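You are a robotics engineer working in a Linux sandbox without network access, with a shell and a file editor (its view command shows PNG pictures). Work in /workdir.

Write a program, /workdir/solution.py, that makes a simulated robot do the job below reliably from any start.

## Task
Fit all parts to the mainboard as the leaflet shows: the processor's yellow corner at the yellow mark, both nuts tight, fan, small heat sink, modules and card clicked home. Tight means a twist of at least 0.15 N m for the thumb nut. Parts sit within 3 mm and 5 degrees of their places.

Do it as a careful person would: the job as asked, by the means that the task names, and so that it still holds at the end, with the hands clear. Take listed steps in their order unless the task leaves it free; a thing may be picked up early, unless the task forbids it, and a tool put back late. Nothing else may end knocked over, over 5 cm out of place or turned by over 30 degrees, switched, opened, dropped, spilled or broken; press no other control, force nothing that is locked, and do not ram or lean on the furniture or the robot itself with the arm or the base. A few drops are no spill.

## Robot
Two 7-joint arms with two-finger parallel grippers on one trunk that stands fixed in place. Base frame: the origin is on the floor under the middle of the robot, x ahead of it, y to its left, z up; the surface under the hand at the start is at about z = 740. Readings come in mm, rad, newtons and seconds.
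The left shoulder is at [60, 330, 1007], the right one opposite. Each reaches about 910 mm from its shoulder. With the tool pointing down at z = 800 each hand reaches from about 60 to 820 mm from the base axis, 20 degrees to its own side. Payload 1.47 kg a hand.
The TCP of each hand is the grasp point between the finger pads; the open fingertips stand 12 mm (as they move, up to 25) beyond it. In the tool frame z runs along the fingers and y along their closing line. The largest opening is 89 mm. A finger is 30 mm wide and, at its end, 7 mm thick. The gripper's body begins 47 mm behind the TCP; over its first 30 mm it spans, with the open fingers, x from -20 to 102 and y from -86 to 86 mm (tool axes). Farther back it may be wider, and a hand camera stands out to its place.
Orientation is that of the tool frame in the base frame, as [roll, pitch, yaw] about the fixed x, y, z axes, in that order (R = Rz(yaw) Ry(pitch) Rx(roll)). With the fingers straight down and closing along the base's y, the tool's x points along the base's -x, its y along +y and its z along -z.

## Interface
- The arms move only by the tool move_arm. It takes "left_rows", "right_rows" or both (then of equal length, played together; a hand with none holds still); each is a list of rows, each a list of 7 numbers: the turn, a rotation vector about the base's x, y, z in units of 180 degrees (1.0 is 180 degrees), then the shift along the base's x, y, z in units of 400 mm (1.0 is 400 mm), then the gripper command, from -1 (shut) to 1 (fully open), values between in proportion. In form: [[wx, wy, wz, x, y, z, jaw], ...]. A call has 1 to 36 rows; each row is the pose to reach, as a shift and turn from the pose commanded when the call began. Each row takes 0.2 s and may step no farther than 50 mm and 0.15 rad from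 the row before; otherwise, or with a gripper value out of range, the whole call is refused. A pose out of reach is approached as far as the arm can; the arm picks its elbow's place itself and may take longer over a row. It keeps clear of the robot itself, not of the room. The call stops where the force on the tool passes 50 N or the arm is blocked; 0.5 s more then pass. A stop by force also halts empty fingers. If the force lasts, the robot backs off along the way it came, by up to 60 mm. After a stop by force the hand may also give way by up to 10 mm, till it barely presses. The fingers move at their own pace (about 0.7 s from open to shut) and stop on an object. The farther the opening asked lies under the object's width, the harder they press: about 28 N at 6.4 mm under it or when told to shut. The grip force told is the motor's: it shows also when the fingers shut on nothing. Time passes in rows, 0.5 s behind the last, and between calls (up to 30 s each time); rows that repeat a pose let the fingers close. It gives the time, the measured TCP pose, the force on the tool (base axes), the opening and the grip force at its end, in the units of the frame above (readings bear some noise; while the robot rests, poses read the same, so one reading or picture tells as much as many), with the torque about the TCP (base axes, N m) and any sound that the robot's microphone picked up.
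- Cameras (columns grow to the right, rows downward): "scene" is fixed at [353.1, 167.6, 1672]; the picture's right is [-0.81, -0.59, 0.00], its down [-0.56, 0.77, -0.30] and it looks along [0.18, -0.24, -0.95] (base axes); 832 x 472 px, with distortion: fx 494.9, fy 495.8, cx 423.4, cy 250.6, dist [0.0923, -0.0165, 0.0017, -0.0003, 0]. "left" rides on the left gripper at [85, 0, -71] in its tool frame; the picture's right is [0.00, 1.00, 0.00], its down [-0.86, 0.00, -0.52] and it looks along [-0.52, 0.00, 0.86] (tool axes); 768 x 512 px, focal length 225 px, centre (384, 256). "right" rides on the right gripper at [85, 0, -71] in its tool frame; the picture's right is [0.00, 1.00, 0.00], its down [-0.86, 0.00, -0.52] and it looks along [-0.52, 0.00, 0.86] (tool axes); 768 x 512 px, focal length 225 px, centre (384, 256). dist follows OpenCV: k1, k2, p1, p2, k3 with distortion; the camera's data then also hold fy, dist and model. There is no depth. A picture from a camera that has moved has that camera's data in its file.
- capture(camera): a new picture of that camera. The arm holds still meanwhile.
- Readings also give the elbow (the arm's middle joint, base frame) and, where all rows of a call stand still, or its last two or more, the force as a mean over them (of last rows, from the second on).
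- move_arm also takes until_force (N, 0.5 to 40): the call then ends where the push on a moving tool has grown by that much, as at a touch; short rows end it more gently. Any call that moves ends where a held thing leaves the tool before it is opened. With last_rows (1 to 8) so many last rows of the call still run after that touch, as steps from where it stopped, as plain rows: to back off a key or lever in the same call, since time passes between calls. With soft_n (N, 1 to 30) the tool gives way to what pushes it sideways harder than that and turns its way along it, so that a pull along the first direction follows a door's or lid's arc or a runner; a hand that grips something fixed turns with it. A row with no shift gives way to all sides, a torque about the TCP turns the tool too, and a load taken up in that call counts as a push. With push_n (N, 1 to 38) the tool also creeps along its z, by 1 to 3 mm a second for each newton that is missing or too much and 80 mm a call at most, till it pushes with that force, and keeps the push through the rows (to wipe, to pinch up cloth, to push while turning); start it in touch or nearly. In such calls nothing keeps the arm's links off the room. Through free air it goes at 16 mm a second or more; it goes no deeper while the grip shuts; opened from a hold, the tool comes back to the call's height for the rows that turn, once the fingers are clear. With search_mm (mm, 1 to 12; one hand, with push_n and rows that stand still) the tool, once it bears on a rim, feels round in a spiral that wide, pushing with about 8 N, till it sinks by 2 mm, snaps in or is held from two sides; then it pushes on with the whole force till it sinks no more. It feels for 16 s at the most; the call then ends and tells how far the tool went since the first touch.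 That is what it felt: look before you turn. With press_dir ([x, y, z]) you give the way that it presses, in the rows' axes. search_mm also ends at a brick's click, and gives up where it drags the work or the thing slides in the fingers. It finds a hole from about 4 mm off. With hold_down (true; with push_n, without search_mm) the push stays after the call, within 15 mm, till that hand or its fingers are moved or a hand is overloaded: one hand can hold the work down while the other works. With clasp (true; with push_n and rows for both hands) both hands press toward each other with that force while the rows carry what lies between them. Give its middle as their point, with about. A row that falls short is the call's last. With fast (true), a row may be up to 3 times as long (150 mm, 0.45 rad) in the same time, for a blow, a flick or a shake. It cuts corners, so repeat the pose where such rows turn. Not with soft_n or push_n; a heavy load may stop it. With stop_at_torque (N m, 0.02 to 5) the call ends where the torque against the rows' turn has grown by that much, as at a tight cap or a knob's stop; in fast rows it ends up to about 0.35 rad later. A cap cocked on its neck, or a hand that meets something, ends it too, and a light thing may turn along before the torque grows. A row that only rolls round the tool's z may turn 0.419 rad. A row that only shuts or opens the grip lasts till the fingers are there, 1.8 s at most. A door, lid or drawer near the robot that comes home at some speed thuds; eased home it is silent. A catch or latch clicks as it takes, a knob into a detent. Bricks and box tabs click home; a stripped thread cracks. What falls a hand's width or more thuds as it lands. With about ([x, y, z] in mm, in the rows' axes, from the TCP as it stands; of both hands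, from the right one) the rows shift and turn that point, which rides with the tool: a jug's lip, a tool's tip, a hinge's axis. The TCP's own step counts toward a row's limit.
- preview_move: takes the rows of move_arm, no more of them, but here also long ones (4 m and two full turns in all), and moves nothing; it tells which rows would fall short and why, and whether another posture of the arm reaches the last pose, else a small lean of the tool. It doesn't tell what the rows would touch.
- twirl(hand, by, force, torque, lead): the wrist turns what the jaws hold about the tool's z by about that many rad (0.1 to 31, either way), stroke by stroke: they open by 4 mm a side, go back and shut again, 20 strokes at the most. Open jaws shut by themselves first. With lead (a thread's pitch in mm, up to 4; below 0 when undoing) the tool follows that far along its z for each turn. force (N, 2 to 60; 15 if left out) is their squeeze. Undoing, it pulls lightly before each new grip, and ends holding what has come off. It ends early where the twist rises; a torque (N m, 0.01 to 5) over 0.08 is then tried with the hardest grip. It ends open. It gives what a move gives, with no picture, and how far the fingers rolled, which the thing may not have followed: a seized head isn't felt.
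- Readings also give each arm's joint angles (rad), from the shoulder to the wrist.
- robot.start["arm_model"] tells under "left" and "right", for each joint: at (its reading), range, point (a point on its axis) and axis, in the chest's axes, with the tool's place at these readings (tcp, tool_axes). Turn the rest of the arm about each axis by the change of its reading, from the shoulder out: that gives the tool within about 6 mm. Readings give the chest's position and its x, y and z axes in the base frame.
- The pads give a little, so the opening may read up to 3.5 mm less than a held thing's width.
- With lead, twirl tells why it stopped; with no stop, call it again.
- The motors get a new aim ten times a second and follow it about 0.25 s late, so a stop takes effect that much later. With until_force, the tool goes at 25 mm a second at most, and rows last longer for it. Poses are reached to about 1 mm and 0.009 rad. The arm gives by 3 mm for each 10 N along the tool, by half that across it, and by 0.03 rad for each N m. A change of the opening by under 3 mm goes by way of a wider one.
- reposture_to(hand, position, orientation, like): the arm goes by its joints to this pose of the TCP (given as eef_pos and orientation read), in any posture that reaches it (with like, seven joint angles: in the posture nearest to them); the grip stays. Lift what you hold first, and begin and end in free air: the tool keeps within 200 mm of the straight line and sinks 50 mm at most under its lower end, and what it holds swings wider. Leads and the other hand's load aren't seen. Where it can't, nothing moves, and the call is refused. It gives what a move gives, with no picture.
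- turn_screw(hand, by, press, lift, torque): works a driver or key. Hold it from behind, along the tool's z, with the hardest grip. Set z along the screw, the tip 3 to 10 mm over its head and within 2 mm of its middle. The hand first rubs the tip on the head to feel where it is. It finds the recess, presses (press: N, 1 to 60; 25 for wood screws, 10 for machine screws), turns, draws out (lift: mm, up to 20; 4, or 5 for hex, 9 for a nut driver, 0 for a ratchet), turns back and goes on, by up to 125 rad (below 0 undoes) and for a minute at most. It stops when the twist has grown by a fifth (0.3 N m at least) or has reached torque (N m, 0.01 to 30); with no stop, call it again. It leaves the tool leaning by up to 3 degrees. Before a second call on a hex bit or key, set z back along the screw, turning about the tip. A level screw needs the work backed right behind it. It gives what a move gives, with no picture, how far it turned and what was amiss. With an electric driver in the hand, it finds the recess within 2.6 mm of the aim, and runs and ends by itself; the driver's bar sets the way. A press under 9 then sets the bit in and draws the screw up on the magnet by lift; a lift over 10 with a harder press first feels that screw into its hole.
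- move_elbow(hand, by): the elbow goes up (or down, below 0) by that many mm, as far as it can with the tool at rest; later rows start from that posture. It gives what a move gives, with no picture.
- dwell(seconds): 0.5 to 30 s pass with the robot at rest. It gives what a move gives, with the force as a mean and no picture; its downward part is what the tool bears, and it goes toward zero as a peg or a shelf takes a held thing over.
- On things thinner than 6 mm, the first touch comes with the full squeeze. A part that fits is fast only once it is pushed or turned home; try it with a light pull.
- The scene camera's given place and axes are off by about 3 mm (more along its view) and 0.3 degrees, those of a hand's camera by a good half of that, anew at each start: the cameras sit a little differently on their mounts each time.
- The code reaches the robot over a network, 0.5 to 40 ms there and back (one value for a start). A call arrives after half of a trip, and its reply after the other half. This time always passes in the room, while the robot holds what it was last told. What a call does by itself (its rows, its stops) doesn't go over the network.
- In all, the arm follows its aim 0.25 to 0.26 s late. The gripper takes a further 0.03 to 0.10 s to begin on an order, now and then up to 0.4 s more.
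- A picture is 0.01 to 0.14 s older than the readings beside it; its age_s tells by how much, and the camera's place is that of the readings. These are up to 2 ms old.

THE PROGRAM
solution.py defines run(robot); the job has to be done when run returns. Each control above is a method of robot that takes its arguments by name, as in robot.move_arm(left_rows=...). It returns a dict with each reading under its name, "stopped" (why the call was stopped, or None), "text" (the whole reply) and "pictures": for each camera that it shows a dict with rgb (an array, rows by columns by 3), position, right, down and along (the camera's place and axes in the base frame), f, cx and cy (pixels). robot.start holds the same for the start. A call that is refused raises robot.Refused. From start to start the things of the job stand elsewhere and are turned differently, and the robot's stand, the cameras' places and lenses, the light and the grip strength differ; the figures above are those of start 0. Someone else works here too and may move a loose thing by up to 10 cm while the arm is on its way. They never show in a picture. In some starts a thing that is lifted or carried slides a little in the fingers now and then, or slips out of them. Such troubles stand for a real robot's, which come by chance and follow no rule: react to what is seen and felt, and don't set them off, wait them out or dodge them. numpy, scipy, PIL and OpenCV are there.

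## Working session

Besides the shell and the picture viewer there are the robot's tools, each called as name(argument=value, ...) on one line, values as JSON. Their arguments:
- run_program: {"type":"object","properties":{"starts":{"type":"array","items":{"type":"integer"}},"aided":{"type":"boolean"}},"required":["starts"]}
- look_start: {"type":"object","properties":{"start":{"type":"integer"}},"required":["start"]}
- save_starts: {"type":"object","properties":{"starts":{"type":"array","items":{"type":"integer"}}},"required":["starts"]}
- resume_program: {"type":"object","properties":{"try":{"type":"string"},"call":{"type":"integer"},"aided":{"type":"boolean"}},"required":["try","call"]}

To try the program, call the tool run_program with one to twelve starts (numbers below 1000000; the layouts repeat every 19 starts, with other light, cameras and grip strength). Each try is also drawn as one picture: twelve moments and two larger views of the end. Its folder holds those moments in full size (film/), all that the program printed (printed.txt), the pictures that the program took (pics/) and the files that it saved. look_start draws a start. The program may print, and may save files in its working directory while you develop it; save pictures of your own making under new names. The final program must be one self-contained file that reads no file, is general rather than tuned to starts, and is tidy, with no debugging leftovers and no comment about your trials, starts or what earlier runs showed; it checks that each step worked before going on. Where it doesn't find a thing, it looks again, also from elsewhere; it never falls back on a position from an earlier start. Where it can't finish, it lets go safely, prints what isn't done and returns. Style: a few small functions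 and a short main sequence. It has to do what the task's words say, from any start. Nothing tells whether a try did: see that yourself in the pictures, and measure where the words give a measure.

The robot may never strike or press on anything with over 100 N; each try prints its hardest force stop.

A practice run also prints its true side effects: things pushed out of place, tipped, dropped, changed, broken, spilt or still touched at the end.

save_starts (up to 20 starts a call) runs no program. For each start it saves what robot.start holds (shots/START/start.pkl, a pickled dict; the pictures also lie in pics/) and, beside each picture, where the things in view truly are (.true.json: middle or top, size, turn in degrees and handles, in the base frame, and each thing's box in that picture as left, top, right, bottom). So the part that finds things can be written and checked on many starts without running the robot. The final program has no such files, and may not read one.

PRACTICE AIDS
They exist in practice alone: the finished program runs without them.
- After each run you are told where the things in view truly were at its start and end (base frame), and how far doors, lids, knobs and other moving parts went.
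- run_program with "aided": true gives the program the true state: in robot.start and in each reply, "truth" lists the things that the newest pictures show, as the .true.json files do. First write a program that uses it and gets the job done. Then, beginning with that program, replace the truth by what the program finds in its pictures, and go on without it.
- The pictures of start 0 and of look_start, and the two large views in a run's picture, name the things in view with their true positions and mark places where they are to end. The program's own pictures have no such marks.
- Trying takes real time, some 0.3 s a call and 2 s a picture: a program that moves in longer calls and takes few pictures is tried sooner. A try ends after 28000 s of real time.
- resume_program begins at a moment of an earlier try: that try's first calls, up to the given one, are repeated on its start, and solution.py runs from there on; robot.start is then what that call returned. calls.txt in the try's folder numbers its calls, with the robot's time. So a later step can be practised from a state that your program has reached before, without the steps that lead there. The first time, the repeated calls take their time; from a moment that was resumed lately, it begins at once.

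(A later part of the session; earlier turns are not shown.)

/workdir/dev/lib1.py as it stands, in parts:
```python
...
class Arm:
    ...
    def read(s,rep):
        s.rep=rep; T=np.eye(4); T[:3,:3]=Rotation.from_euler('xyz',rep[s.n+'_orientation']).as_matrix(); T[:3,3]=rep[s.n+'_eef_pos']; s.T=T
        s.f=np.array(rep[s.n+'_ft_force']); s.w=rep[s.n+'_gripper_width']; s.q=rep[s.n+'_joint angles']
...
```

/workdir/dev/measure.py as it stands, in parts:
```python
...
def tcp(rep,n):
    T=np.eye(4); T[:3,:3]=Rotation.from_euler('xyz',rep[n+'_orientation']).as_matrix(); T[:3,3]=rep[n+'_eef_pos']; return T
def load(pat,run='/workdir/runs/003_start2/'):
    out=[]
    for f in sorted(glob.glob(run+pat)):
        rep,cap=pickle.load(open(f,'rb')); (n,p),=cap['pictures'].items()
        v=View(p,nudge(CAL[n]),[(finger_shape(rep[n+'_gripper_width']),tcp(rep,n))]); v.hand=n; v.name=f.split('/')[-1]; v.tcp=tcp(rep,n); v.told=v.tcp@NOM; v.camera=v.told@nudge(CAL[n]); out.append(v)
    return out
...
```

```bash
cd /workdir; cat /tmp/layouts.txt | head -150; ls runs/*/ | head -120; cat /tmp/e7.py
```

```text
== 0 [492.9, 205.9, 995.6] [416.9, -200.9, 1055.6] [ 353.1  167.6 1672. ] 224.7 224.7 [-0.2, 0.1, 1007.0]
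    card holder [487.0, 154.0, 749.0] [100.0, 156.0, 19.0] -93.0 0 
    clock cell [484.0, -213.0, 758.0] [20.0, 3.0, 20.0] -73.0 0 
    flash module [536.0, -225.0, 767.0] [28.0, 7.0, 38.0] -73.0 0 
    large green button [568.0, 410.0, 755.0] [33.0, 33.0, 30.0] -90.0 0 
    large heat sink [653.0, -185.0, 755.0] [116.0, 52.0, 31.0] -75.0 0 
    large red button [508.0, 410.0, 755.0] [33.0, 33.0, 30.0] -90.0 0 
    mainboard [491.0, -30.0, 762.0] [180.0, 180.0, 45.0] 9.0 0 
    memory module [487.0, 153.0, 764.0] [133.0, 6.0, 32.0] -3.0 2 
    memory module [489.0, 188.0, 764.0] [133.0, 6.0, 32.0] -3.0 2 
    parts holder [484.0, -240.0, 751.0] [100.0, 156.0, 22.0] -73.0 0 
    processor [435.0, -230.0, 761.0] [40.0, 40.0, 7.0] -73.0 0 
    processor fan [725.0, 149.0, 747.0] [50.0, 50.0, 15.0] -12.0 0 
    small heat sink [664.0, 62.0, 749.0] [26.0, 26.0, 18.0] 154.0 0 
    thumb nut [443.0, -284.0, 764.0] [22.0, 22.0, 33.0] -73.0 0 
    thumb nut [487.0, -271.0, 764.0] [22.0, 22.0, 33.0] -73.0 0 
    video card [485.0, 115.0, 777.0] [92.0, 6.0, 58.0] -3.0 2 
== 1 [415.4, 204.1, 1073.3] [444.2, -129.2, 988.0] [ 416.3 -313.6 1689.9] 224.7 224.7 [-0.1, 0.1, 1007.0]
    blue lead [467.0, -373.0, 742.0] None None None {'corners': [[403.0, -346.0, 742.0], [397.0, -393.0, 742.0], [559.0, -412.0, 746.0], [559.0, -334.0, 746.0]], 'top_z': 746.0}
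    blue plug [590.0, -334.0, 746.0] [12.0, 12.0, 47.0] -90.0 90 
    card holder [522.0, 147.0, 749.0] [100.0, 156.0, 19.0] -85.0 0 
    clock cell [491.0, -192.0, 758.0] [20.0, 3.0, 20.0] -111.0 0 
    flash module [524.0, -233.0, 767.0] [28.0, 7.0, 38.0] -111.0 0 
    large heat sink [664.0, -225.0, 755.0] [116.0, 52.0, 31.0] -6.0 0 
    mainboard [541.0, -25.0, 762.0] [180.0, 180.0, 45.0] -87.0 0 
    memory module [519.0, 181.0, 764.0] [133.0, 6.0, 32.0] 5.0 2 
    memory module [522.0, 146.0, 764.0] [133.0, 6.0, 32.0] 5.0 2 
    parts holder [474.0, -214.0, 751.0] [100.0, 156.0, 22.0] -111.0 0 
    processor [442.0, -175.0, 761.0] [40.0, 40.0, 7.0] -111.0 0 
    processor fan [665.0, 201.0, 747.0] [50.0, 50.0, 15.0] -135.0 0 
    small heat sink [748.0, 7.0, 749.0] [26.0, 26.0, 18.0] 121.0 0 
    thumb nut [415.0, -223.0, 764.0] [22.0, 22.0, 33.0] -111.0 0 
    thumb nut [457.0, -239.0, 764.0] [22.0, 22.0, 33.0] -111.0 0 
    video card [526.0, 109.0, 777.0] [92.0, 6.0, 58.0] 5.0 2 
== 2 [445.6, 230.7, 1054.7] [429.2, -173.1, 1063.2] [ 395.7   74.1 1725. ] 224.7 224.7 [0.0, 0.0, 1006.8]
    card holder [510.0, 141.0, 749.0] [100.0, 156.0, 19.0] -90.0 0 
    clock cell [476.0, -170.0, 758.0] [20.0, 3.0, 20.0] -95.0 0 
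    flash module [519.0, -199.0, 767.0] [28.0, 7.0, 38.0] -95.0 0 
    large green button [568.0, 410.0, 755.0] [33.0, 33.0, 30.0] -90.0 0 
    large heat sink [636.0, -233.0, 755.0] [116.0, 52.0, 31.0] -84.0 0 
    large red button [508.0, 410.0, 755.0] [33.0, 33.0, 30.0] -90.0 0 
    mainboard [565.0, -25.0, 762.0] [180.0, 180.0, 45.0] -95.0 0 
    memory module [510.0, 141.0, 764.0] [133.0, 6.0, 32.0] 0.0 2 
    memory module [510.0, 176.0, 764.0] [133.0, 6.0, 32.0] 0.0 2 
    parts holder [465.0, -195.0, 751.0] [100.0, 156.0, 22.0] -95.0 0 
    processor [424.0, -167.0, 761.0] [40.0, 40.0, 7.0] -95.0 0 
    processor fan [717.0, 125.0, 747.0] [50.0, 50.0, 15.0] -82.0 0 
    small heat sink [637.0, 175.0, 749.0] [26.0, 26.0, 18.0] 163.0 0 
    thumb nut [411.0, -220.0, 764.0] [22.0, 22.0, 33.0] -95.0 0 
    thumb nut [457.0, -224.0, 764.0] [22.0, 22.0, 33.0] -95.0 0 
    video card [509.0, 103.0, 777.0] [92.0, 6.0, 58.0] 0.0 2 
== 3 [425.7, 181.6, 1048.9] [439.6, -246.7, 1073.4] [ 456.8   40.7 1740.4] 224.7 224.7 [0.1, -0.1, 1007.1]
    blue lead [518.0, -423.0, 742.0] None None None {'corners': [[453.0, -396.0, 742.0], [447.0, -443.0, 742.0], [609.0, -462.0, 746.0], [609.0, -384.0, 746.0]], 'top_z': 746.0}
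    card holder [534.0, 99.0, 749.0] [100.0, 156.0, 19.0] -98.0 0 
    clock cell [530.0, -252.0, 758.0] [20.0, 3.0, 20.0] -113.0 0 
    flash module [562.0, -294.0, 767.0] [28.0, 7.0, 38.0] -113.0 0 
    large heat sink [754.0, -252.0, 755.0] [116.0, 52.0, 31.0] 47.0 0 
    large red button [558.0, 360.0, 755.0] [33.0, 33.0, 30.0] -90.0 0 
    mainboard [622.0, -76.0, 762.0] [180.0, 180.0, 45.0] -96.0 0 
    memory module [534.0, 99.0, 764.0] [133.0, 6.0, 32.0] -8.0 2 
    memory module [539.0, 133.0, 764.0] [133.0, 6.0, 32.0] -8.0 2 
    parts holder [513.0, -273.0, 751.0] [100.0, 156.0, 22.0] -113.0 0 
    processor [482.0, -233.0, 761.0] [40.0, 40.0, 7.0] -113.0 0 
    processor fan [692.0, 77.0, 747.0] [50.0, 50.0, 15.0] -149.0 0 
    small heat sink [770.0, 16.0, 749.0] [26.0, 26.0, 18.0] 117.0 0 
    thumb nut [453.0, -280.0, 764.0] [22.0, 22.0, 33.0] -113.0 0 
    thumb nut [495.0, -298.0, 764.0] [22.0, 22.0, 33.0] -113.0 0 
    video card [529.0, 61.0, 777.0] [92.0, 6.0, 58.0] -8.0 2 
== 4 [405.1, 223.7, 1069.6] [440.1, -143.7, 1010.8] [ 204.4  135.4 1664.9] 224.7 224.7 [-0.1, 0.0, 1006.9]
    blue lead [468.0, -323.0, 742.0] None None None {'corners': [[403.0, -296.0, 742.0], [397.0, -343.0, 742.0], [559.0, -362.0, 746.0], [559.0, -284.0, 746.0]], 'top_z': 746.0}
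    blue plug [591.0, -284.0, 746.0] [12.0, 12.0, 47.0] -90.0 90 
    card holder [479.0, 200.0, 749.0] [100.0, 156.0, 19.0] -94.0 0 
    clock cell [500.0, -135.0, 758.0] [20.0, 3.0, 20.0] -91.0 0 
    flash module [546.0, -163.0, 767.0] [28.0, 7.0, 38.0] -91.0 0 
    large heat sink [680.0, -174.0, 755.0] [116.0, 52.0, 31.0] 3.0 0 
    mainboard [544.0, 19.0, 762.0] [180.0, 180.0, 45.0] -80.0 0 
    memory module [479.0, 200.0, 764.0] [133.0, 6.0, 32.0] -4.0 2 
    memory module [481.0, 235.0, 764.0] [133.0, 6.0, 32.0] -4.0 2 
    parts holder [492.0, -161.0, 751.0] [100.0, 156.0, 22.0] -91.0 0 
    processor [448.0, -136.0, 761.0] [40.0, 40.0, 7.0] -91.0 0 
    processor fan [627.0, 181.0, 747.0] [50.0, 50.0, 15.0] -25.0 0 
    small heat sink [721.0, 148.0, 749.0] [26.0, 26.0, 18.0] -57.0 0 
    thumb nut [439.0, -190.0, 764.0] [22.0, 22.0, 33.0] -91.0 0 
    thumb nut [485.0, -191.0, 764.0] [22.0, 22.0, 33.0] -91.0 0 
    video card [476.0, 162.0, 777.0] [92.0, 6.0, 58.0] -4.0 2 
== 5 [410.9, 212.8, 1058.9] [418.9, -196.8, 1014.9] [ 373.1  133.8 1727.5] 224.7 224.7 [-0.0, 0.0, 1006.8]
    blue lead [468.0, -373.0, 742.0] None None None {'corners': [[403.0, -346.0, 742.0], [397.0, -393.0, 742.0], [559.0, -412.0, 746.0], [559.0, -334.0, 746.0]], 'top_z': 746.0}
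    blue plug [591.0, -334.0, 746.0] [12.0, 12.0, 47.0] -90.0 90 
    card holder [482.0, 143.0, 749.0] [100.0, 156.0, 19.0] -91.0 0 
    clock cell [536.0, -181.0, 758.0] [20.0, 3.0, 20.0] -88.0 0 
    flash module [583.0, -205.0, 767.0] [28.0, 7.0, 38.0] -88.0 0 
    large heat sink [698.0, -228.0, 755.0] [116.0, 52.0, 31.0] 131.0 0 
    mainboard [559.0, -33.0, 762.0] [180.0, 180.0, 45.0] -99.0 0 
    memory module [482.0, 143.0, 764.0] [133.0, 6.0, 32.0] -1.0 2 
    memory module [482.0, 178.0, 764.0] [133.0, 6.0, 32.0] -1.0 2 
    parts holder [529.0, -207.0, 751.0] [100.0, 156.0, 22.0] -88.0 0 
    processor [484.0, -184.0, 761.0] [40.0, 40.0, 7.0] -88.0 0 
    processor fan [618.0, 135.0, 747.0] [50.0, 50.0, 15.0] 126.0 0 
    small heat sink [738.0, 63.0, 749.0] [26.0, 26.0, 18.0] -83.0 0 
    thumb nut [477.0, -238.0, 764.0] [22.0, 22.0, 33.0] -88.0 0 
    thumb nut [523.0, -237.0, 764.0] [22.0, 22.0, 33.0] -88.0 0 
    video card [481.0, 105.0, 777.0] [92.0, 6.0, 58.0] -1.0 2 
== 6 [428.2, 175.1, 1006.3] [551.2, -257.8, 986.9] [ 417.3  -90.1 1719.2] 224.7 224.7 [-0.1, 0.1, 1006.9]
    blue lead [468.0, -373.0, 742.0] None None None {'corners': [[403.0, -346.0, 742.0], [397.0, -393.0, 742.0], [559.0, -412.0, 746.0], [559.0, -334.0, 746.0]], 'top_z': 746.0}
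    blue plug [591.0, -334.0, 746.0] [12.0, 12.0, 47.0] -90.0 90 
    card holder [486.0, 156.0, 749.0] [100.0, 156.0, 19.0] -93.0 0 
    clock cell [471.0, -198.0, 758.0] [20.0, 3.0, 20.0] -80.0 0 
    flash module [521.0, -216.0, 767.0] [28.0, 7.0, 38.0] -80.0 0 
    large heat sink [659.0, -221.0, 755.0] [116.0, 52.0, 31.0] -137.0 0 
    mainboard [600.0, -29.0, 762.0] [180.0, 180.0, 45.0] -86.0 0 
    memory module [486.0, 155.0, 764.0] [133.0, 6.0, 32.0] -3.0 2 
    memory module [488.0, 190.0, 764.0] [133.0, 6.0, 32.0] -3.0 2 
    parts holder [468.0, -225.0, 751.0] [100.0, 156.0, 22.0] -80.0 0 
    processor [421.0, -209.0, 761.0] [40.0, 40.0, 7.0] -80.0 0 
    processor fan [734.0, 161.0, 747.0] [50.0, 50.0, 15.0] 95.0 0 
    small heat sink [741.0, 25.0, 749.0] [26.0, 26.0, 18.0] 78.0 0 
    thumb nut [422.0, -264.0, 764.0] [22.0, 22.0, 33.0] -80.0 0 
    thumb nut [467.0, -256.0, 764.0] [22.0, 22.0, 33.0] -80.0 0 
    video card [484.0, 118.0, 777.0] [92.0, 6.0, 58.0] -3.0 2 
== 7 [422.2, 190.1, 1032.9] [501.7, -245.3, 996.7] [ 387.5  -37.2 1709.4] 224.7 224.7 [0.1, 0.1, 1006.9]
    blue lead [468.0, -373.0, 742.0] None None None {'corners': [[403.0, -346.0, 742.0], [397.0, -393.0, 742.0], [559.0, -412.0, 746.0], [559.0, -334.0, 746.0]], 'top_z': 746.0}
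    blue plug [591.0, -412.0, 746.0] [12.0, 12.0, 47.0] -90.0 90 
    blue plug [591.0, -334.0, 746.0] [12.0, 12.0, 47.0] -90.0 90 
    clock cell [497.0, -196.0, 758.0] [20.0, 3.0, 20.0] -98.0 0 
    flash module [539.0, -228.0, 767.0] [28.0, 7.0, 38.0] -98.0 0 
    large heat sink [680.0, -213.0, 755.0] [116.0, 52.0, 31.0] 79.0 0 
    mainboard [588.0, -36.0, 762.0] [180.0, 180.0, 45.0] -91.0 0 
    memory module [534.0, 140.0, 764.0] [133.0, 6.0, 32.0] -9.0 2 
    memory module [539.0, 175.0, 764.0] [133.0, 6.0, 32.0] -9.0 2 
    parts holder [486.0, -221.0, 751.0] [100.0, 156.0, 22.0] -98.0 0 
    processor [446.0, -191.0, 761.0] [40.0, 40.0, 7.0] -98.0 0 
    processor fan [699.0, 161.0, 747.0] [50.0, 50.0, 15.0] -7.0 0 
    small heat sink [657.0, 86.0, 749.0] [26.0, 26.0, 18.0] -74.0 0 
    thumb nut [430.0, -243.0, 764.0] [22.0, 22.0, 33.0] -98.0 0 
    thumb nut [476.0, -250.0, 764.0] [22.0, 22.0, 33.0] -98.0 0 
    video card [528.0, 103.0, 777.0] [92.0, 6.0, 58.0] -9.0 2 
== 8 [414.0, 207.0, 1022.2] [447.5, -118.1, 1035.2] [ 346.8   35.7 1684.9] 224.7 224.7 [0.0, -0.2, 1007.0]
    blue lead [567.0, -273.0, 742.0] None None None {'corners': [[503.0, -246.0, 742.0], [497.0, -293.0, 742.0], [659.0, -312.0, 746.0], [659.0, -234.0, 746.0]], 'top_z': 746.0}
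    blue plug [690.0, -234.0, 746.0] [12.0, 12.0, 47.0] -90.0 90 
    card holder [602.0, 256.0, 749.0] [100.0, 156.0, 19.0] -98.0 0 
    clock cell [588.0, -78.0, 758.0] [20.0, 3.0, 20.0] -71.0 0 
    flash module [640.0, -88.0, 767.0] [28.0, 7.0, 38.0] -71.0 0 
    large heat sink [781.0, -75.0, 755.0] [116.0, 52.0, 31.0] -163.0 0 
    mainboard [662.0, 79.0, 762.0] [180.0, 180.0, 45.0] -92.0 0 
    memory module [602.0, 256.0, 764.0] [133.0, 6.0, 32.0] -8.0 2 
    memory module [607.0, 290.0, 764.0] [133.0, 6.0, 32.0] -8.0 2 
    parts holder [588.0, -106.0, 751.0] [100.0, 156.0, 22.0] -71.0 0 
    processor [539.0, -97.0, 761.0] [40.0, 40.0, 7.0] -71.0 0 
    processor fan [788.0, 231.0, 747.0] [50.0, 50.0, 15.0] -162.0 0 
    small heat sink [723.0, 213.0, 749.0] [26.0, 26.0, 18.0] 179.0 0 
runs/002_start2/:
a0.pkl
a1.pkl
a2.pkl
a3.pkl
a4.pkl
a5.pkl
c0.pkl
c1.pkl
c2.pkl
calls.txt
f0.pkl
film
film.png
h0.pkl
l0.pkl
l1.pkl
l2.pkl
l3.pkl
p0.pkl
p1.pkl
p2.pkl
pics
printed.txt
s0.pkl
solution.py

runs/003_start2/:
board_00.pkl
board_01.pkl
board_02.pkl
board_03.pkl
board_04.pkl
board_05.pkl
board_06.pkl
board_07.pkl
board_08.pkl
board_09.pkl
board_10.pkl
board_11.pkl
boardl_00.pkl
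boardl_01.pkl
boardl_02.pkl
boardl_03.pkl
boardl_04.pkl
boardl_05.pkl
calls.txt
ch_00.pkl
ch_01.pkl
ch_02.pkl
ch_03.pkl
ch_04.pkl
ch_05.pkl
ch_06.pkl
ch_07.pkl
ch_08.pkl
ch_09.pkl
ch_10.pkl
ch_11.pkl
fan_00.pkl
fan_01.pkl
fan_02.pkl
film
film.png
fing0.pkl
fing20.pkl
fing40.pkl
fing6.pkl
fing60.pkl
hs_00.pkl
hs_01.pkl
hs_02.pkl
hs_03.pkl
hs_04.pkl
hs_05.pkl
leaf0.pkl
leaf1.pkl
leaf2.pkl
leaf3.pkl
leaf4.pkl
leaf5.pkl
ph_00.pkl
ph_01.pkl
ph_02.pkl
ph_03.pkl
ph_04.pkl
ph_05.pkl
ph_06.pkl
ph_07.pkl
ph_08.pkl
ph_09.pkl
ph_10.pkl
ph_11.pkl
pics
printed.txt
solution.py
ss_00.pkl
ss_01.pkl
ss_02.pkl
ss_03.pkl
ss_04.pkl
ss_05.pkl

runs/004_start2/:
big_grip.pkl
big_held.pkl
big_left.pkl
big_over.pkl
big_touch.pkl
calls.txt
cpu_grip.pkl
cpu_held.pkl
cpu_left.pkl
cpu_over.pkl
cpu_pressed.pkl
cpu_touch.pkl
film
film.png
nut_grip.pkl
nut_held.pkl
def run(robot):
    R=Arm(robot,'right')
    for k in range(22):
        try: stroke(R,0.2,0)
        except robot.Refused as e: print(e); break
        if k%3==2: R.snap(f't{k}')
    R.still(1,32); R.dz(50,20); R.snap('end')
```

View /workdir/start0/pics/000_scene.png

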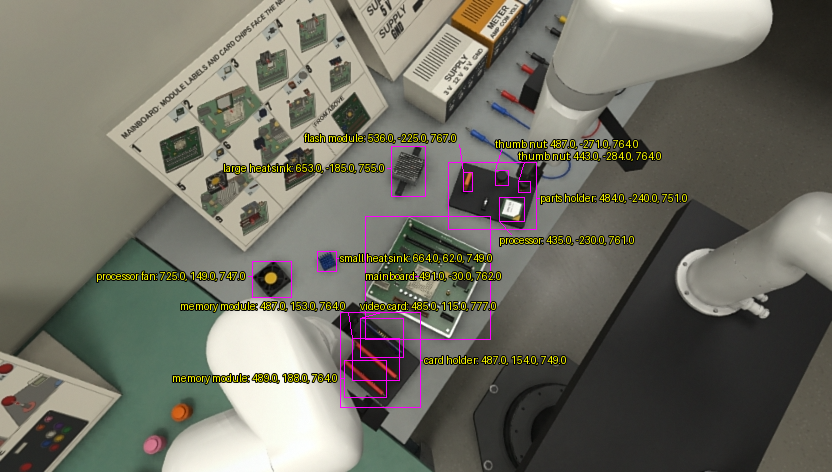

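View /workdir/start0/pics/000_left.png

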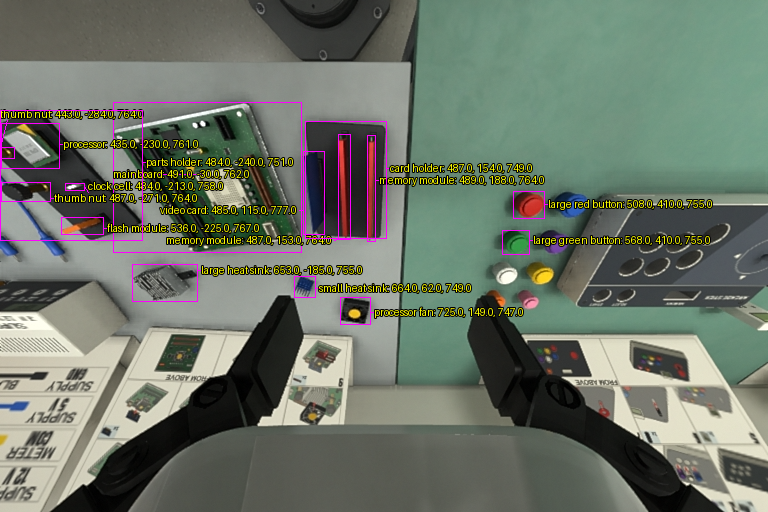

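```bash
cd /workdir; cat > /tmp/q7.py <<'E'
exec(open('/workdir/dev/measure.py').read())
s=pickle.load(open('shots/0/start.pkl','rb'))
print(s.keys())
for n in ('left','right'):
    m=s['arm_model'][n]; print(n,np.array(m['range']).T, np.array(m['axis']), np.array(m['point']))
D={'left':[],'right':[]}
for f in glob.glob('runs/00[2-7]*/*.pkl')+glob.glob('shots/*/start.pkl'):
    r=pickle.load(open(f,'rb')); rep=r[0] if isinstance(r,tuple) else r
    for n in D:
        T=tcp(rep,n); sg=1 if n=='left' else -1
        if T[2,2]>-0.99: continue
        d=T[:3,3]-[60,330*sg,1007]; psi=math.degrees(math.atan2(T[1,0],T[0,0])-math.atan2(d[1],d[0])); psi=(psi+180)%360-180
        D[n].append((round(math.hypot(*d[:2])),round(T[2,3]),round(psi),*np.round(rep[n+'_joint angles'],2)))
for n in D:
    a=np.array(sorted(set(D[n]))); print(n,len(a))
    for r in a[::max(1,len(a)//22)]: print(r, round((math.degrees(r[-1])+r[2]+180)%360-180), round((math.degrees(r[-1])-r[2]+180)%360-180))
E
python3 /tmp/q7.py; grep -c . /tmp/layouts.txt; sed -n 1,60p runs/007_start21/printed.txt | cut -c1-220
```

```text
dict_keys(['stopped', 'text', 'time', 'left_eef_pos', 'left_orientation', 'left_ft_force', 'left_torque', 'left_gripper_width', 'left_finger_force', 'left_joint angles', 'left_elbow', 'right_eef_pos', 'right_orientation', 'right_ft_force', 'right_torque', 'right_gripper_width', 'right_finger_force', 'right_joint angles', 'right_elbow', 'chest position', 'chest axes', 'pictures', 'arm_model'])
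left [[-3.05 -2.02 -3.05 -0.05 -3.05 -1.66 -3.05]
 [ 3.05  2.06  3.05  3.16  3.05  3.11  3.05]] [[ 0.    0.   -1.  ]
 [ 0.99 -0.16  0.  ]
 [-0.06 -0.38 -0.92]
 [ 0.42  0.83 -0.37]
 [-0.78  0.54  0.32]
 [ 0.57  0.82  0.  ]
 [-0.   -0.    1.  ]] [[ 60.  330.    0. ]
 [ 60.  330.    0. ]
 [ 78.7 441.8 270.2]
 [126.2 420.3 275.8]
 [429.9 248.7 235.4]
 [429.9 248.7 235.4]
 [492.7 205.6 138.5]]
right [[-3.05 -2.02 -3.05 -0.05 -3.05 -1.66 -3.05]
 [ 3.05  2.06  3.05  3.16  3.05  3.11  3.05]] [[ 0.    0.    1.  ]
 [-0.99  0.16  0.  ]
 [-0.09 -0.52  0.85]
 [-0.57  0.72  0.39]
 [ 0.75  0.65 -0.13]
 [-0.66  0.75 -0.  ]
 [ 0.   -0.   -1.  ]] [[  60.  -330.     0. ]
 [  60.  -330.     0. ]
 [  34.7 -482.4  248.9]
 [  77.5 -458.7  267.8]
 [ 359.5 -251.3  295.6]
 [ 359.5 -251.3  295.6]
 [ 416.7 -201.1  198.6]]
323
[{'name': 'mainboard', 'centre': [565.0, -25.0, 762.0], 'size': [180.0, 180.0, 45.0], 'yaw': -95.0, 'tilt': 0, 'foot_top_z': [740.0, 785.0]}, {'name': 'processor', 'centre': [424.0, -167.0, 761.0], 'size': [40.0, 40.0, 7
6.6 l over at [508.9 140.4 880.2] err [-0.76  0.61  0.2 ] [-0.02 -0.29 -0.21] f [-0.1 -0.6 -0.7] tq [-0.01, 0.02, -0.01] w 19.6 g 0.0 q7 0.401 
12.7 l down at [510.1 139.6 787.8] err [ 0.44 -0.19 -0.8 ] [-0.19  0.11 -0.05] f [-0.1 -0.2  0.3] tq [0.02, 0.01, -0.01] w 19.6 g 0.1 q7 0.361 
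13.6 l servo at [510.4 139.5 788.8] err [ 0.74 -0.29  0.2 ] [ 0.5  -0.12 -0.04] f [-0.7  0.   0.3] tq [0.0, 0.02, 0.01] w 19.6 g 0.0 q7 0.374 
14.5 l servo at [509.3 139.7 788.5] err [-0.36 -0.09 -0.1 ] [-0.19  0.11 -0.05] f [-0.7 -0.3  0.2] tq [-0.01, 0.02, -0.04] w 19.6 g 0.2 q7 0.361 
15.4 l grip at [509.4 139.7 788.6]  f [-0.2  0.8  0. ] tq [0.01, -0.01, 0.0] w 6.5 g 27.1 q7 0.361 
   truth mem0_grip [('video card', [509.0, 103.0, 777.0], 0.0, 2), ('memory module', [510.0, 175.0, 764.0], 0.0, 2), ('memory module', [510.0, 140.0, 764.0], 0.0, 2), ('card holder', [510.0, 141.0, 749.0], -90.0, 0)]
16.9 l lift at [508.6 139.1 809.1]  f [-0.2  0.   0.3] tq [-0.01, -0.01, -0.04] w 6.5 g 27.3 q7 0.374 
18.2 l lift at [508.9 138.9 858.5]  f [ 0.  -0.5  0.1] tq [0.03, -0.05, 0.02] w 6.5 g 27.8 q7 0.391 
   truth mem0_held [('video card', [510.0, 102.0, 777.0], 0.0, 3), ('memory module', [510.0, 175.0, 764.0], 0.0, 2), ('memory module', [510.0, 140.0, 834.0], 0.0, 2), ('card holder', [510.0, 140.0, 749.0], -90.0, 0)]
21.9 l over at [524.5 -21.6 880.2] err [ 1.15 -0.47  0.2 ] [ 0.21 -0.29 -0.03] f [ 0.5  0.7 -0.8] tq [0.01, -0.01, -0.03] w 6.5 g 27.9 q7 -0.976 
23.7 l servo at [523.8 -21.4 816.5] err [ 0.45 -0.27 -0.63] [-0.49  0.   -0.03] f [-0.7  0.6 -0.2] tq [0.03, 0.02, 0.01] w 6.5 g 27.7 q7 -0.988 
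24.6 l servo at [523.3 -21.3 816.2] err [-0.05 -0.17 -0.93] [-0.03  0.17 -0.03] f [ 0.5 -0.2 -0.5] tq [0.0, 0.01, -0.03] w 6.5 g 27.4 q7 -0.986 
25.5 l servo at [523.4 -21.5 817.6] err [ 0.05 -0.37  0.47] [ 0.21 -0.29 -0.03] f [ 0.9 -0.2 -0.8] tq [0.01, -0.02, -0.02] w 6.5 g 27.1 q7 -0.977 
26.4 l servo at [522.4 -20.8 816.7] err [-0.95  0.33 -0.43] [-0.02  0.23  0.49] f [-0.6  0.4 -0.6] tq [0.03, 0.05, 0.0] w 6.5 g 27.2 q7 -0.993 
27.3 l servo at [523.7 -20.4 818. ] err [0.35 0.73 0.87] [ 0.2  -0.29 -0.43] f [ 0.5 -0.4  0.5] tq [0.02, -0.02, -0.02] w 6.5 g 27.6 q7 -0.974 
   truth mem0_over [('mainboard', [565.0, -25.0, 762.0], -95.0, 0), ('memory module', [524.0, -21.0, 793.0], -95.0, 0)]
29.7 l touch at [523.4 -21.2 807.9]  f [ 0.6  0.8 -1. ] tq [-0.03, -0.01, 0.01] w 6.5 g 27.1 q7 -0.969 ["stopped in row 9 (left hand): the force on the tool changed by as much as was asked; the commanded pose now lies on
29.7 l rel at [523.4 -21.2 807.9] err [ 0.05 -0.07 10.77] [ 0.2  -0.29 -0.43] f [ 0.6  0.8 -1. ] tq [-0.03, -0.01, 0.01] w 6.5 g 27.1 q7 -0.969 ["stopped in row 9 (left hand): the force on the tool changed by as much as 
30.4 l press at [523.  -21.1 807.8] err [-0.35  0.03 10.67] [ 0.49 -0.29 -0.43] f [ 1.8 -0.4  2.3] tq [0.04, -0.09, -0.01] w 6.5 g 27.0 q7 -0.967 
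31.1 l press at [522.4 -20.8 807.2] err [-0.95  0.33 10.07] [ 0.61 -0.12 -0.43] f [ 1.5 -0.4  4.4] tq [0.0, -0.06, -0.03] w 6.5 g 27.3 q7 -0.969 
31.8 l press at [521.4 -20.4 804.4] err [-1.95  0.73  7.27] [ 0.38 -0.   -0.2 ] f [ 0.6 -2.8  3.2] tq [-0.01, -0.05, 0.03] w 6.5 g 27.5 q7 -0.974 
32.5 l press at [521.2 -20.5 803.6] err [-2.15  0.63  6.47] [ 0.38  0.06 -0.2 ] f [-0.4 -2.1  4.9] tq [-0.01, 0.0, 0.01] w 6.5 g 27.9 q7 -0.974 
33.2 l press at [521.  -20.4 803.2] err [-2.35  0.73  6.07] [ 0.61  0.11 -0.2 ] f [ 0.5 -2.3  6.9] tq [-0.04, -0.06, 0.01] w 6.5 g 27.7 q7 -0.972 
33.9 l press at [521.  -20.6 802.4] err [-2.35  0.53  5.27] [ 0.61  0.17 -0.2 ] f [ 0.8 -2.   9.3] tq [0.01, -0.02, 0.01] w 6.5 g 27.2 q7 -0.972 
34.6 l press at [521.  -20.6 801.9] err [-2.35  0.53  4.77] [ 0.61  0.17 -0.2 ] f [-1.3 -0.8 12.5] tq [0.03, 0.0, 0.01] w 6.5 g 26.7 q7 -0.972 
35.3 l press at [521.2 -20.8 801.7] err [-2.15  0.33  4.57] [ 0.72  0.17 -0.2 ] f [-0.4 -0.9 14.2] tq [0.04, 0.01, 0.01] w 6.5 g 27.3 q7 -0.972 
36.0 l press at [521.2 -20.8 801.4] err [-2.15  0.33  4.27] [ 0.78  0.23 -0.26] f [-1.4 -0.2 16.6] tq [0.04, 0.04, -0.02] w 6.5 g 27.6 q7 -0.972 
36.7 l press at [521.1 -20.5 797.5] err [-2.25  0.63  0.37] [ 0.84  0.23 -0.09] f [-0.5 -1.4 13.9] tq [0.15, 0.01, 0.06] w 6.5 g 28.1 q7 -0.972 ['heard: snap']
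RESULT mem0 [-0.  -1.3  0. ] True
37.4 l relax at [521.4 -20.5 797.5] err [-1.95  0.63  0.37] [ 0.32  0.23 -0.09] f [-1.4  1.2  9.9] tq [-0.23, 0.09, -0.09] w 6.5 g 27.1 q7 -0.977 
   truth mem0_home [('mainboard', [565.0, -25.0, 762.0], -95.0, 0), ('memory module', [522.0, -21.0, 773.0], -95.0, 0)]
38.8 l open at [521.3 -20.4 797.4]  f [0.3 0.4 0.3] tq [0.0, 0.01, 0.0] w 14.0 g 0.1 q7 -0.976 
40.3 l dz at [521.3 -19.4 842. ]  f [ 1.  -0.2 -0.4] tq [0.01, 0.02, 0.02] w 14.0 g 0.0 q7 -0.977 
   truth mem0_left [('mainboard', [565.0, -25.0, 762.0], -95.0, 0), ('memory module', [522.0, -21.0, 773.0], -95.0, 0)]
43.9 l over at [512.2 174.7 878.9] err [ 2.32  0.11 -1.1 ] [-0.13 -0.02 -0.45] f [ 0.4  0.6 -0.1] tq [-0.02, 0.0, -0.01] w 20.0 g 0.2 q7 0.342 
49.8 l down at [509.6 174.4 787.9] err [-0.28 -0.19 -0.7 ] [ 0.1  -0.28  0.19] f [ 0.5 -0.2  0. ] tq [0.02, -0.02, -0.01] w 20.0 g 0.1 q7 0.312 
50.6 l servo at [509.7 174.8 789.8] err [-0.18  0.21  1.2 ] [ 0.33  0.39 -0.35] f [-0.2  0.   0.4] tq [0.02, 0.01, 0.03] w 20.0 g 0.2 q7 0.332 
51.5 l servo at [510.6 174.5 788.3] err [ 0.72 -0.09 -0.3 ] [-0.13  0.18  0.23] f [-0.5  0.3 -0.7] tq [0.04, -0.01, 0.02] w 20.0 g 0.0 q7 0.311 
52.5 l grip at [510.6 174.6 788.2]  f [ 0.3  0.2 -0.5] tq [0.02, 0.05, 0.05] w 6.6 g 27.7 q7 0.311 
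   truth mem1_grip [('memory module', [510.0, 175.0, 764.0], -1.0, 1), ('card holder', [510.0, 140.0, 749.0], -90.0, 0)]
54.0 l lift at [510.4 173.1 808. ]  f [-0.5  0.8 -1. ] tq [0.0, 0.01, 0.0] w 6.6 g 27.4 q7 0.319 
55.3 l lift at [510.7 174.4 860.6]  f [-0.6  0.7 -0.1] tq [0.0, -0.02, 0.0] w 0.0 g 22.7 q7 0.332 
   truth mem1_held [('memory module', [510.0, 170.0, 768.0], 0.0, 23), ('card holder', [510.0, 141.0, 749.0], -90.0, 0)]
59.1 l over at [495.9 -16.1 877.6] err [-2.38  1.4  -2.4 ] [ 0.32 -0.52 -0.03] f [-0.2  0.3 -0.2] tq [0.04, 0.04, 0.01] w 0.0 g 22.9 q7 -0.935 
60.9 l servo at [497.6 -16.8 817.2] err [-0.68  0.7   0.07] [-0.03  0.52 -0.08] f [-0.5 -0.9 -0.5] tq [0.01, 0.08, -0.02] w 0.0 g 22.4 q7 -0.939 
61.8 l servo at [499.3 -18.2 816.8] err [ 1.02 -0.7  -0.33] [ 0.21 -0.   -0.08] f [0.3 0.5 0. ] tq [0.0, 0.02, -0.03] w 0.0 g 22.9 q7 -0.929 
62.7 l servo at [498.4 -17.9 817.8] err [ 0.12 -0.4   0.67] [0.21 0.   0.37] f [-0.3 -0.1  0.1] tq [0.02, 0.02, -0.01] w 0.0 g 22.8 q7 -0.937 
63.6 l servo at [498.5 -17.5 816.8] err [ 0.22 -0.   -0.33] [-0.32 -0.11 -0.14] f [-0.7  0.7 -0.1] tq [0.0, 0.06, 0.02] w 0.0 g 23.3 q7 -0.93 
64.5 l servo at [498.  -17.5 817.8] err [-0.28 -0.    0.67] [ 0.21 -0.   -0.14] f [-0.3 -0.2  0.5] tq [-0.01, 0.0, 0.01] w 0.0 g 22.9 q7 -0.929 
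   truth mem1_over [('memory module', [522.0, -21.0, 773.0], -95.0, 0)]
68.5 l touch at [497.9 -17.6 792. ]  f [ 0.4 -0.5  0.3] tq [0.02, -0.02, 0.0] w 0.0 g 22.6 q7 -0.922 
68.5 l rel at [497.9 -17.6 792. ] err [-0.38 -0.1  -5.13] [ 0.21 -0.   -0.14] f [ 0.4 -0.5  0.3] tq [0.02, -0.02, 0.0] w 0.0 g 22.6 q7 -0.922 
69.2 l press at [497.  -16.4 789.6] err [-1.28  1.1  -7.53] [ 0.09 -0.   -0.14] f [ 0.4 -0.8 -1. ] tq [0.03, 0.02, -0.01] w 0.0 g 23.0 q7 -0.922 
69.9 l press at [497.  -16.3 787.3] err [-1.28  1.2  -9.83] [ 0.09 -0.   -0.14] f [ 0.  -1.3 -0.3] tq [0.01, 0.02, -0.01] w 0.0 g 22.9 q7 -0.92 
70.6 l press at [496.7 -16.1 787.2] err [-1.58  1.4  -9.93] [ 0.26 -0.   -0.14] f [ 0.2 -0.6  3.3] tq [0.0, 0.02, 0.01] w 0.0 g 21.6 q7 -0.918 
71.3 l press at [496.6 -16.1 787.2] err [-1.68  1.4  -9.93] [ 0.38 -0.   -0.14] f [-1.6  1.9  6.6] tq [0.07, 0.03, 0.04] w 0.0 g 22.3 q7 -0.918 
72.0 l press at [496.6 -16.1 787.2] err [-1.68  1.4  -9.93] [ 0.49  0.11 -0.14] f [-1.4  1.9  8.5] tq [0.1, -0.01, -0.03] w 0.0 g 21.9 q7 -0.916 
72.7 l press at [496.5 -16.  787.2] err [-1.78  1.5  -9.93] [ 0.72  0.11 -0.09] f [-0.3  0.9 12. ] tq [0.11, -0.02, -0.03] w 0.0 g 22.1 q7 -0.915 
73.4 l press at [496.5 -16.  787.1] err [ -1.78   1.5  -10.03] [ 0.78  0.17 -0.14] f [-2.2  1.4 15.8] tq [0.16, 0.0, -0.01] w 0.0 g 22.1 q7 -0.915 Traceback (most recent call last):
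  File "/tmp/q7.py", line 10, in <module>
    T=tcp(rep,n); sg=1 if n=='left' else -1
  File "<string>", line 11, in tcp
KeyError: 'left_orientation'
```

```bash
cd /workdir; sed -i 's/^    for n in D:$/    for n in [n for n in D if n+"_orientation" in rep]:/' /tmp/q7.py; python3 /tmp/q7.py | tail -48; grep -h "stopped in row" runs/00[4-8]*/printed.txt | sed 's/.*stopped in row [0-9]*//' | cut -c1-260 | sort | uniq -c | sort -rn | head; grep -h -A6 "preview" runs/00*/printed.txt | cut -c1-300 | head -30
```

```text
[ 388.   1018.   -159.      0.67   -0.31   -0.27    2.2    -0.09    1.25   -2.7 ] 46 4
[ 401.   1074.   -157.      0.68   -0.27   -0.24    2.01   -0.07    1.4    -2.68] 49 3
[ 443.   1003.   -165.      1.77   -0.55   -1.26    2.03   -0.54    1.33   -2.45] 55 25
[474.   858.    19.     0.44   0.17  -0.09   2.17  -0.03   0.82   0.36] 40 2
[477.   788.    18.     0.51   0.32  -0.17   2.21   0.04   0.63   0.31] 36 0
[488.   788.    22.     0.49   0.35  -0.09   2.15  -0.     0.66   0.41] 45 1
[489.   789.    22.     1.43   0.68  -1.08   2.1    0.78   0.86  -0.13] 15 -29
[503.   818.    26.     0.54   0.33  -0.06   2.08  -0.01   0.76   0.48] 54 2
[504.   888.    26.     0.55   0.21  -0.08   2.01  -0.02   0.94   0.47] 53 1
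[530.   801.    17.     0.92   0.53  -0.67   1.97   0.46   0.8   -0.01] 16 -18
[559.   818.   -57.     0.54   0.48   0.14   1.85  -0.09   0.81  -0.93] -110 4
[560.   817.   -57.     0.91   0.5   -0.27   1.84   0.17   0.83  -1.11] -121 -7
[562.   825.   -57.     0.49   0.48   0.21   1.83  -0.12   0.84  -0.91] -109 5
[577.   838.   -58.     0.5    0.5    0.17   1.75  -0.09   0.9   -0.96] -113 3
[579.   842.   -58.     0.58   0.5    0.08   1.74  -0.05   0.9   -0.98] -114 2
[581.   818.   -58.     0.53   0.55   0.14   1.75  -0.09   0.86  -0.95] -112 4
[590.   902.   -59.     0.84   0.48  -0.37   1.61   0.19   1.08  -1.15] -125 -7
[603.   816.   -57.     0.83   0.64  -0.31   1.63   0.23   0.91  -1.14] -122 -8
[635.   815.   127.     1.18   0.88  -0.76   1.42   0.64   1.09   1.88] -125 -19
[679.   827.   -63.     0.68   0.88  -0.19   1.16   0.17   1.1   -1.19] -131 -5
[680.   845.   -63.     0.91   0.98  -0.65   1.07   0.56   1.26  -1.35] -140 -14
[682.   840.   -63.     0.43   0.9    0.22   1.09  -0.18   1.17  -1.02] -121 5
right 146
[ 291.   1000.     94.      0.86   -0.89   -0.68    2.48   -0.51    1.44   -1.11] 30 -158
[368.   795.   -23.     0.9    0.01  -0.6    2.61   0.     0.53   0.39] -1 45
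[371.   810.   -21.     1.99   0.84  -1.6    2.51   1.06   1.02  -0.39] -43 -1
[ 389.   1073.    168.      1.63   -0.76   -0.97    2.     -0.61    1.62   -2.36] 33 57
[ 401.   1063.    157.      1.47   -0.45   -0.86    2.03   -0.34    1.43   -2.43] 18 64
[410.   795.   -19.     0.85   0.14  -0.58   2.46   0.15   0.57   0.23] -6 32
[ 418.   1022.    155.      1.45   -0.34   -0.88    2.09   -0.27    1.28   -2.47] 13 63
[434.   988.   152.     0.73  -0.14  -0.23   2.13  -0.04   1.15  -2.63] 1 57
[ 445.    862.   -115.      1.82    1.12   -1.66    2.19    1.14    1.38    1.22] -45 -175
[467.   996.   154.     0.36  -0.03   0.09   1.99   0.     1.18  -2.7 ] -1 51
[477.   794.    69.     1.11   0.45  -0.85   2.19   0.52   0.71  -1.58] -22 -160
[478.   863.    69.     1.21   0.28  -0.97   2.15   0.32   0.86  -1.44] -14 -152
[565.   899.    63.     1.39   0.76  -1.21   1.7    0.75   1.23  -1.57] -27 -153
[ 576.    823.   -163.      1.17    0.7    -0.85    1.76    0.63    0.95    2.45] -23 -57
[576.   824.   -31.     0.83   0.56  -0.44   1.76   0.29   0.89   0.36] -10 52
[ 577.    824.   -164.      1.17    0.72   -0.87    1.74    0.65    0.98    2.46] -23 -55
[583.   773.    86.     0.42   0.65  -0.3    1.74   0.26   0.78  -1.67] -10 178
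[591.   795.   151.     0.62   0.7   -0.55   1.69   0.45   0.89  -2.91] -16 42
[602.   804.    62.     0.96   0.77  -0.71   1.63   0.58   0.96  -1.44] -21 -145
[603.   818.    62.     0.97   0.76  -0.73   1.6    0.58   1.01  -1.42] -19 -143
[605.   796.   -36.     0.97   0.74  -0.56   1.62   0.46   0.92   0.34] -17 55
[ 616.    817.   -125.      1.44    1.26   -1.39    1.48    1.23    1.42    1.59] -34 -144
[634.   821.   108.     0.5    0.72   0.12   1.45  -0.1    0.99  -1.83] 3 147
[ 634.    824.   -160.      1.11    0.88   -0.77    1.4     0.63    1.13    2.46] -19 -59
[677.   814.    52.     0.7    0.9   -0.21   1.15   0.18   1.1   -0.99] -5 -109
     28  (left hand): the force on the tool changed by as much as was asked; the commanded pose now lies on the row's line, as far along as the tool got"]
     24  (right hand): the force on the tool changed by as much as was asked; the commanded pose now lies on the row's line, as far along as the tool got"]
      2  (right hand): the torque grew by the amount asked; the commanded pose is now the measured one']
      2  (left hand): the held thing left the tool; the commanded pose is now the measured one']
```

```bash
cd /workdir; python3 - <<'E'
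import pickle,numpy as np
L=pickle.load(open('dev/layouts.pkl','rb'))
print(type(L)); k=list(L)[0] if isinstance(L,dict) else 0
print(L[k] if not isinstance(L[k],dict) else list(L[k].items())[:3])
E
awk '/^== (9|10|11|17) /{p=1;print;next} /^==/{p=0} p' /tmp/layouts.txt | grep -v "lead\|plug\|button" | cut -c1-100
```

```text
<class 'dict'>
[('card holder', [(array([487., 154., 749.]), -93.0)]), ('clock cell', [(array([ 484., -213.,  758.]), -73.0)]), ('flash module', [(array([ 536., -225.,  767.]), -73.0)])]
== 9 [422.0, 189.3, 1018.5] [428.4, -175.3, 1013.3] [ 447.2  238.9 1676.6] 224.7 224.7 [0.2, -0.1, 1
    card holder [614.0, 214.0, 749.0] [100.0, 156.0, 19.0] -91.0 0 
    clock cell [556.0, -174.0, 758.0] [20.0, 3.0, 20.0] -97.0 0 
    flash module [598.0, -205.0, 767.0] [28.0, 7.0, 38.0] -97.0 0 
    large heat sink [711.0, -166.0, 755.0] [116.0, 52.0, 31.0] 38.0 0 
    mainboard [624.0, 24.0, 762.0] [180.0, 180.0, 45.0] -92.0 0 
    memory module [614.0, 213.0, 764.0] [133.0, 6.0, 32.0] -1.0 2 
    memory module [614.0, 248.0, 764.0] [133.0, 6.0, 32.0] -1.0 2 
    parts holder [545.0, -199.0, 751.0] [100.0, 156.0, 22.0] -97.0 0 
    processor [504.0, -170.0, 761.0] [40.0, 40.0, 7.0] -97.0 0 
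    processor fan [744.0, 211.0, 747.0] [50.0, 50.0, 15.0] 102.0 0 
    small heat sink [791.0, -11.0, 749.0] [26.0, 26.0, 18.0] 158.0 0 
    thumb nut [489.0, -223.0, 764.0] [22.0, 22.0, 33.0] -97.0 0 
    thumb nut [535.0, -228.0, 764.0] [22.0, 22.0, 33.0] -97.0 0 
    video card [613.0, 175.0, 777.0] [92.0, 6.0, 58.0] -1.0 2 
== 10 [448.7, 305.2, 1079.7] [480.6, -127.6, 996.1] [ 292.7  176.8 1649.1] 224.7 224.7 [-0.1, 0.0, 1
    clock cell [556.0, -87.0, 758.0] [20.0, 3.0, 20.0] -84.0 0 
    flash module [604.0, -108.0, 767.0] [28.0, 7.0, 38.0] -84.0 0 
    large heat sink [756.0, 6.0, 755.0] [116.0, 52.0, 31.0] 107.0 0 
    mainboard [597.0, 58.0, 762.0] [180.0, 180.0, 45.0] -86.0 0 
    memory module [606.0, 251.0, 764.0] [133.0, 6.0, 32.0] -8.0 2 
    memory module [611.0, 286.0, 764.0] [133.0, 6.0, 32.0] -8.0 2 
    parts holder [551.0, -114.0, 751.0] [100.0, 156.0, 22.0] -84.0 0 
    processor [504.0, -94.0, 761.0] [40.0, 40.0, 7.0] -84.0 0 
    processor fan [771.0, 231.0, 747.0] [50.0, 50.0, 15.0] 26.0 0 
    small heat sink [783.0, 167.0, 749.0] [26.0, 26.0, 18.0] 2.0 0 
    thumb nut [502.0, -149.0, 764.0] [22.0, 22.0, 33.0] -84.0 0 
    thumb nut [548.0, -144.0, 764.0] [22.0, 22.0, 33.0] -84.0 0 
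    video card [601.0, 214.0, 777.0] [92.0, 6.0, 58.0] -8.0 2 
== 11 [488.5, 216.0, 1002.7] [497.5, -268.0, 994.7] [ 365.9    4.  1765.4] 224.7 224.7 [0.0, 0.1, 10
    clock cell [474.0, -252.0, 758.0] [20.0, 3.0, 20.0] -96.0 0 
    flash module [518.0, -282.0, 767.0] [28.0, 7.0, 38.0] -96.0 0 
    large heat sink [739.0, -269.0, 755.0] [116.0, 52.0, 31.0] -98.0 0 
    mainboard [597.0, -83.0, 762.0] [180.0, 180.0, 45.0] -98.0 0 
    memory module [584.0, 97.0, 764.0] [133.0, 6.0, 32.0] -4.0 2 
    memory module [586.0, 132.0, 764.0] [133.0, 6.0, 32.0] -4.0 2 
    parts holder [464.0, -277.0, 751.0] [100.0, 156.0, 22.0] -96.0 0 
    processor [423.0, -249.0, 761.0] [40.0, 40.0, 7.0] -96.0 0 
    processor fan [733.0, 116.0, 747.0] [50.0, 50.0, 15.0] 38.0 0 
    small heat sink [753.0, -22.0, 749.0] [26.0, 26.0, 18.0] 71.0 0 
    thumb nut [409.0, -302.0, 764.0] [22.0, 22.0, 33.0] -96.0 0 
    thumb nut [455.0, -307.0, 764.0] [22.0, 22.0, 33.0] -96.0 0 
    video card [581.0, 59.0, 777.0] [92.0, 6.0, 58.0] -4.0 2 
== 17 [500.9, 189.0, 979.9] [404.2, -225.4, 1031.0] [ 464.  -277.5 1703.8] 224.7 224.7 [-0.0, 0.0, 1
    card holder [559.0, 138.0, 749.0] [100.0, 156.0, 19.0] -96.0 0 
    clock cell [556.0, -205.0, 758.0] [20.0, 3.0, 20.0] -90.0 0 
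    flash module [602.0, -231.0, 767.0] [28.0, 7.0, 38.0] -90.0 0 
    large heat sink [810.0, -224.0, 755.0] [116.0, 52.0, 31.0] 10.0 0 
    mainboard [690.0, -32.0, 762.0] [180.0, 180.0, 45.0] -91.0 0 
    memory module [559.0, 138.0, 764.0] [133.0, 6.0, 32.0] -6.0 2 
    memory module [563.0, 172.0, 764.0] [133.0, 6.0, 32.0] -6.0 2 
    parts holder [548.0, -231.0, 751.0] [100.0, 156.0, 22.0] -90.0 0 
    processor [504.0, -207.0, 761.0] [40.0, 40.0, 7.0] -90.0 0 
    processor fan [744.0, 121.0, 747.0] [50.0, 50.0, 15.0] -160.0 0 
    small heat sink [831.0, 13.0, 749.0] [26.0, 26.0, 18.0] -109.0 0 
    thumb nut [496.0, -261.0, 764.0] [22.0, 22.0, 33.0] -90.0 0 
    thumb nut [542.0, -261.0, 764.0] [22.0, 22.0, 33.0] -90.0 0 
    video card [556.0, 100.0, 777.0] [92.0, 6.0, 58.0] -6.0 2 
```

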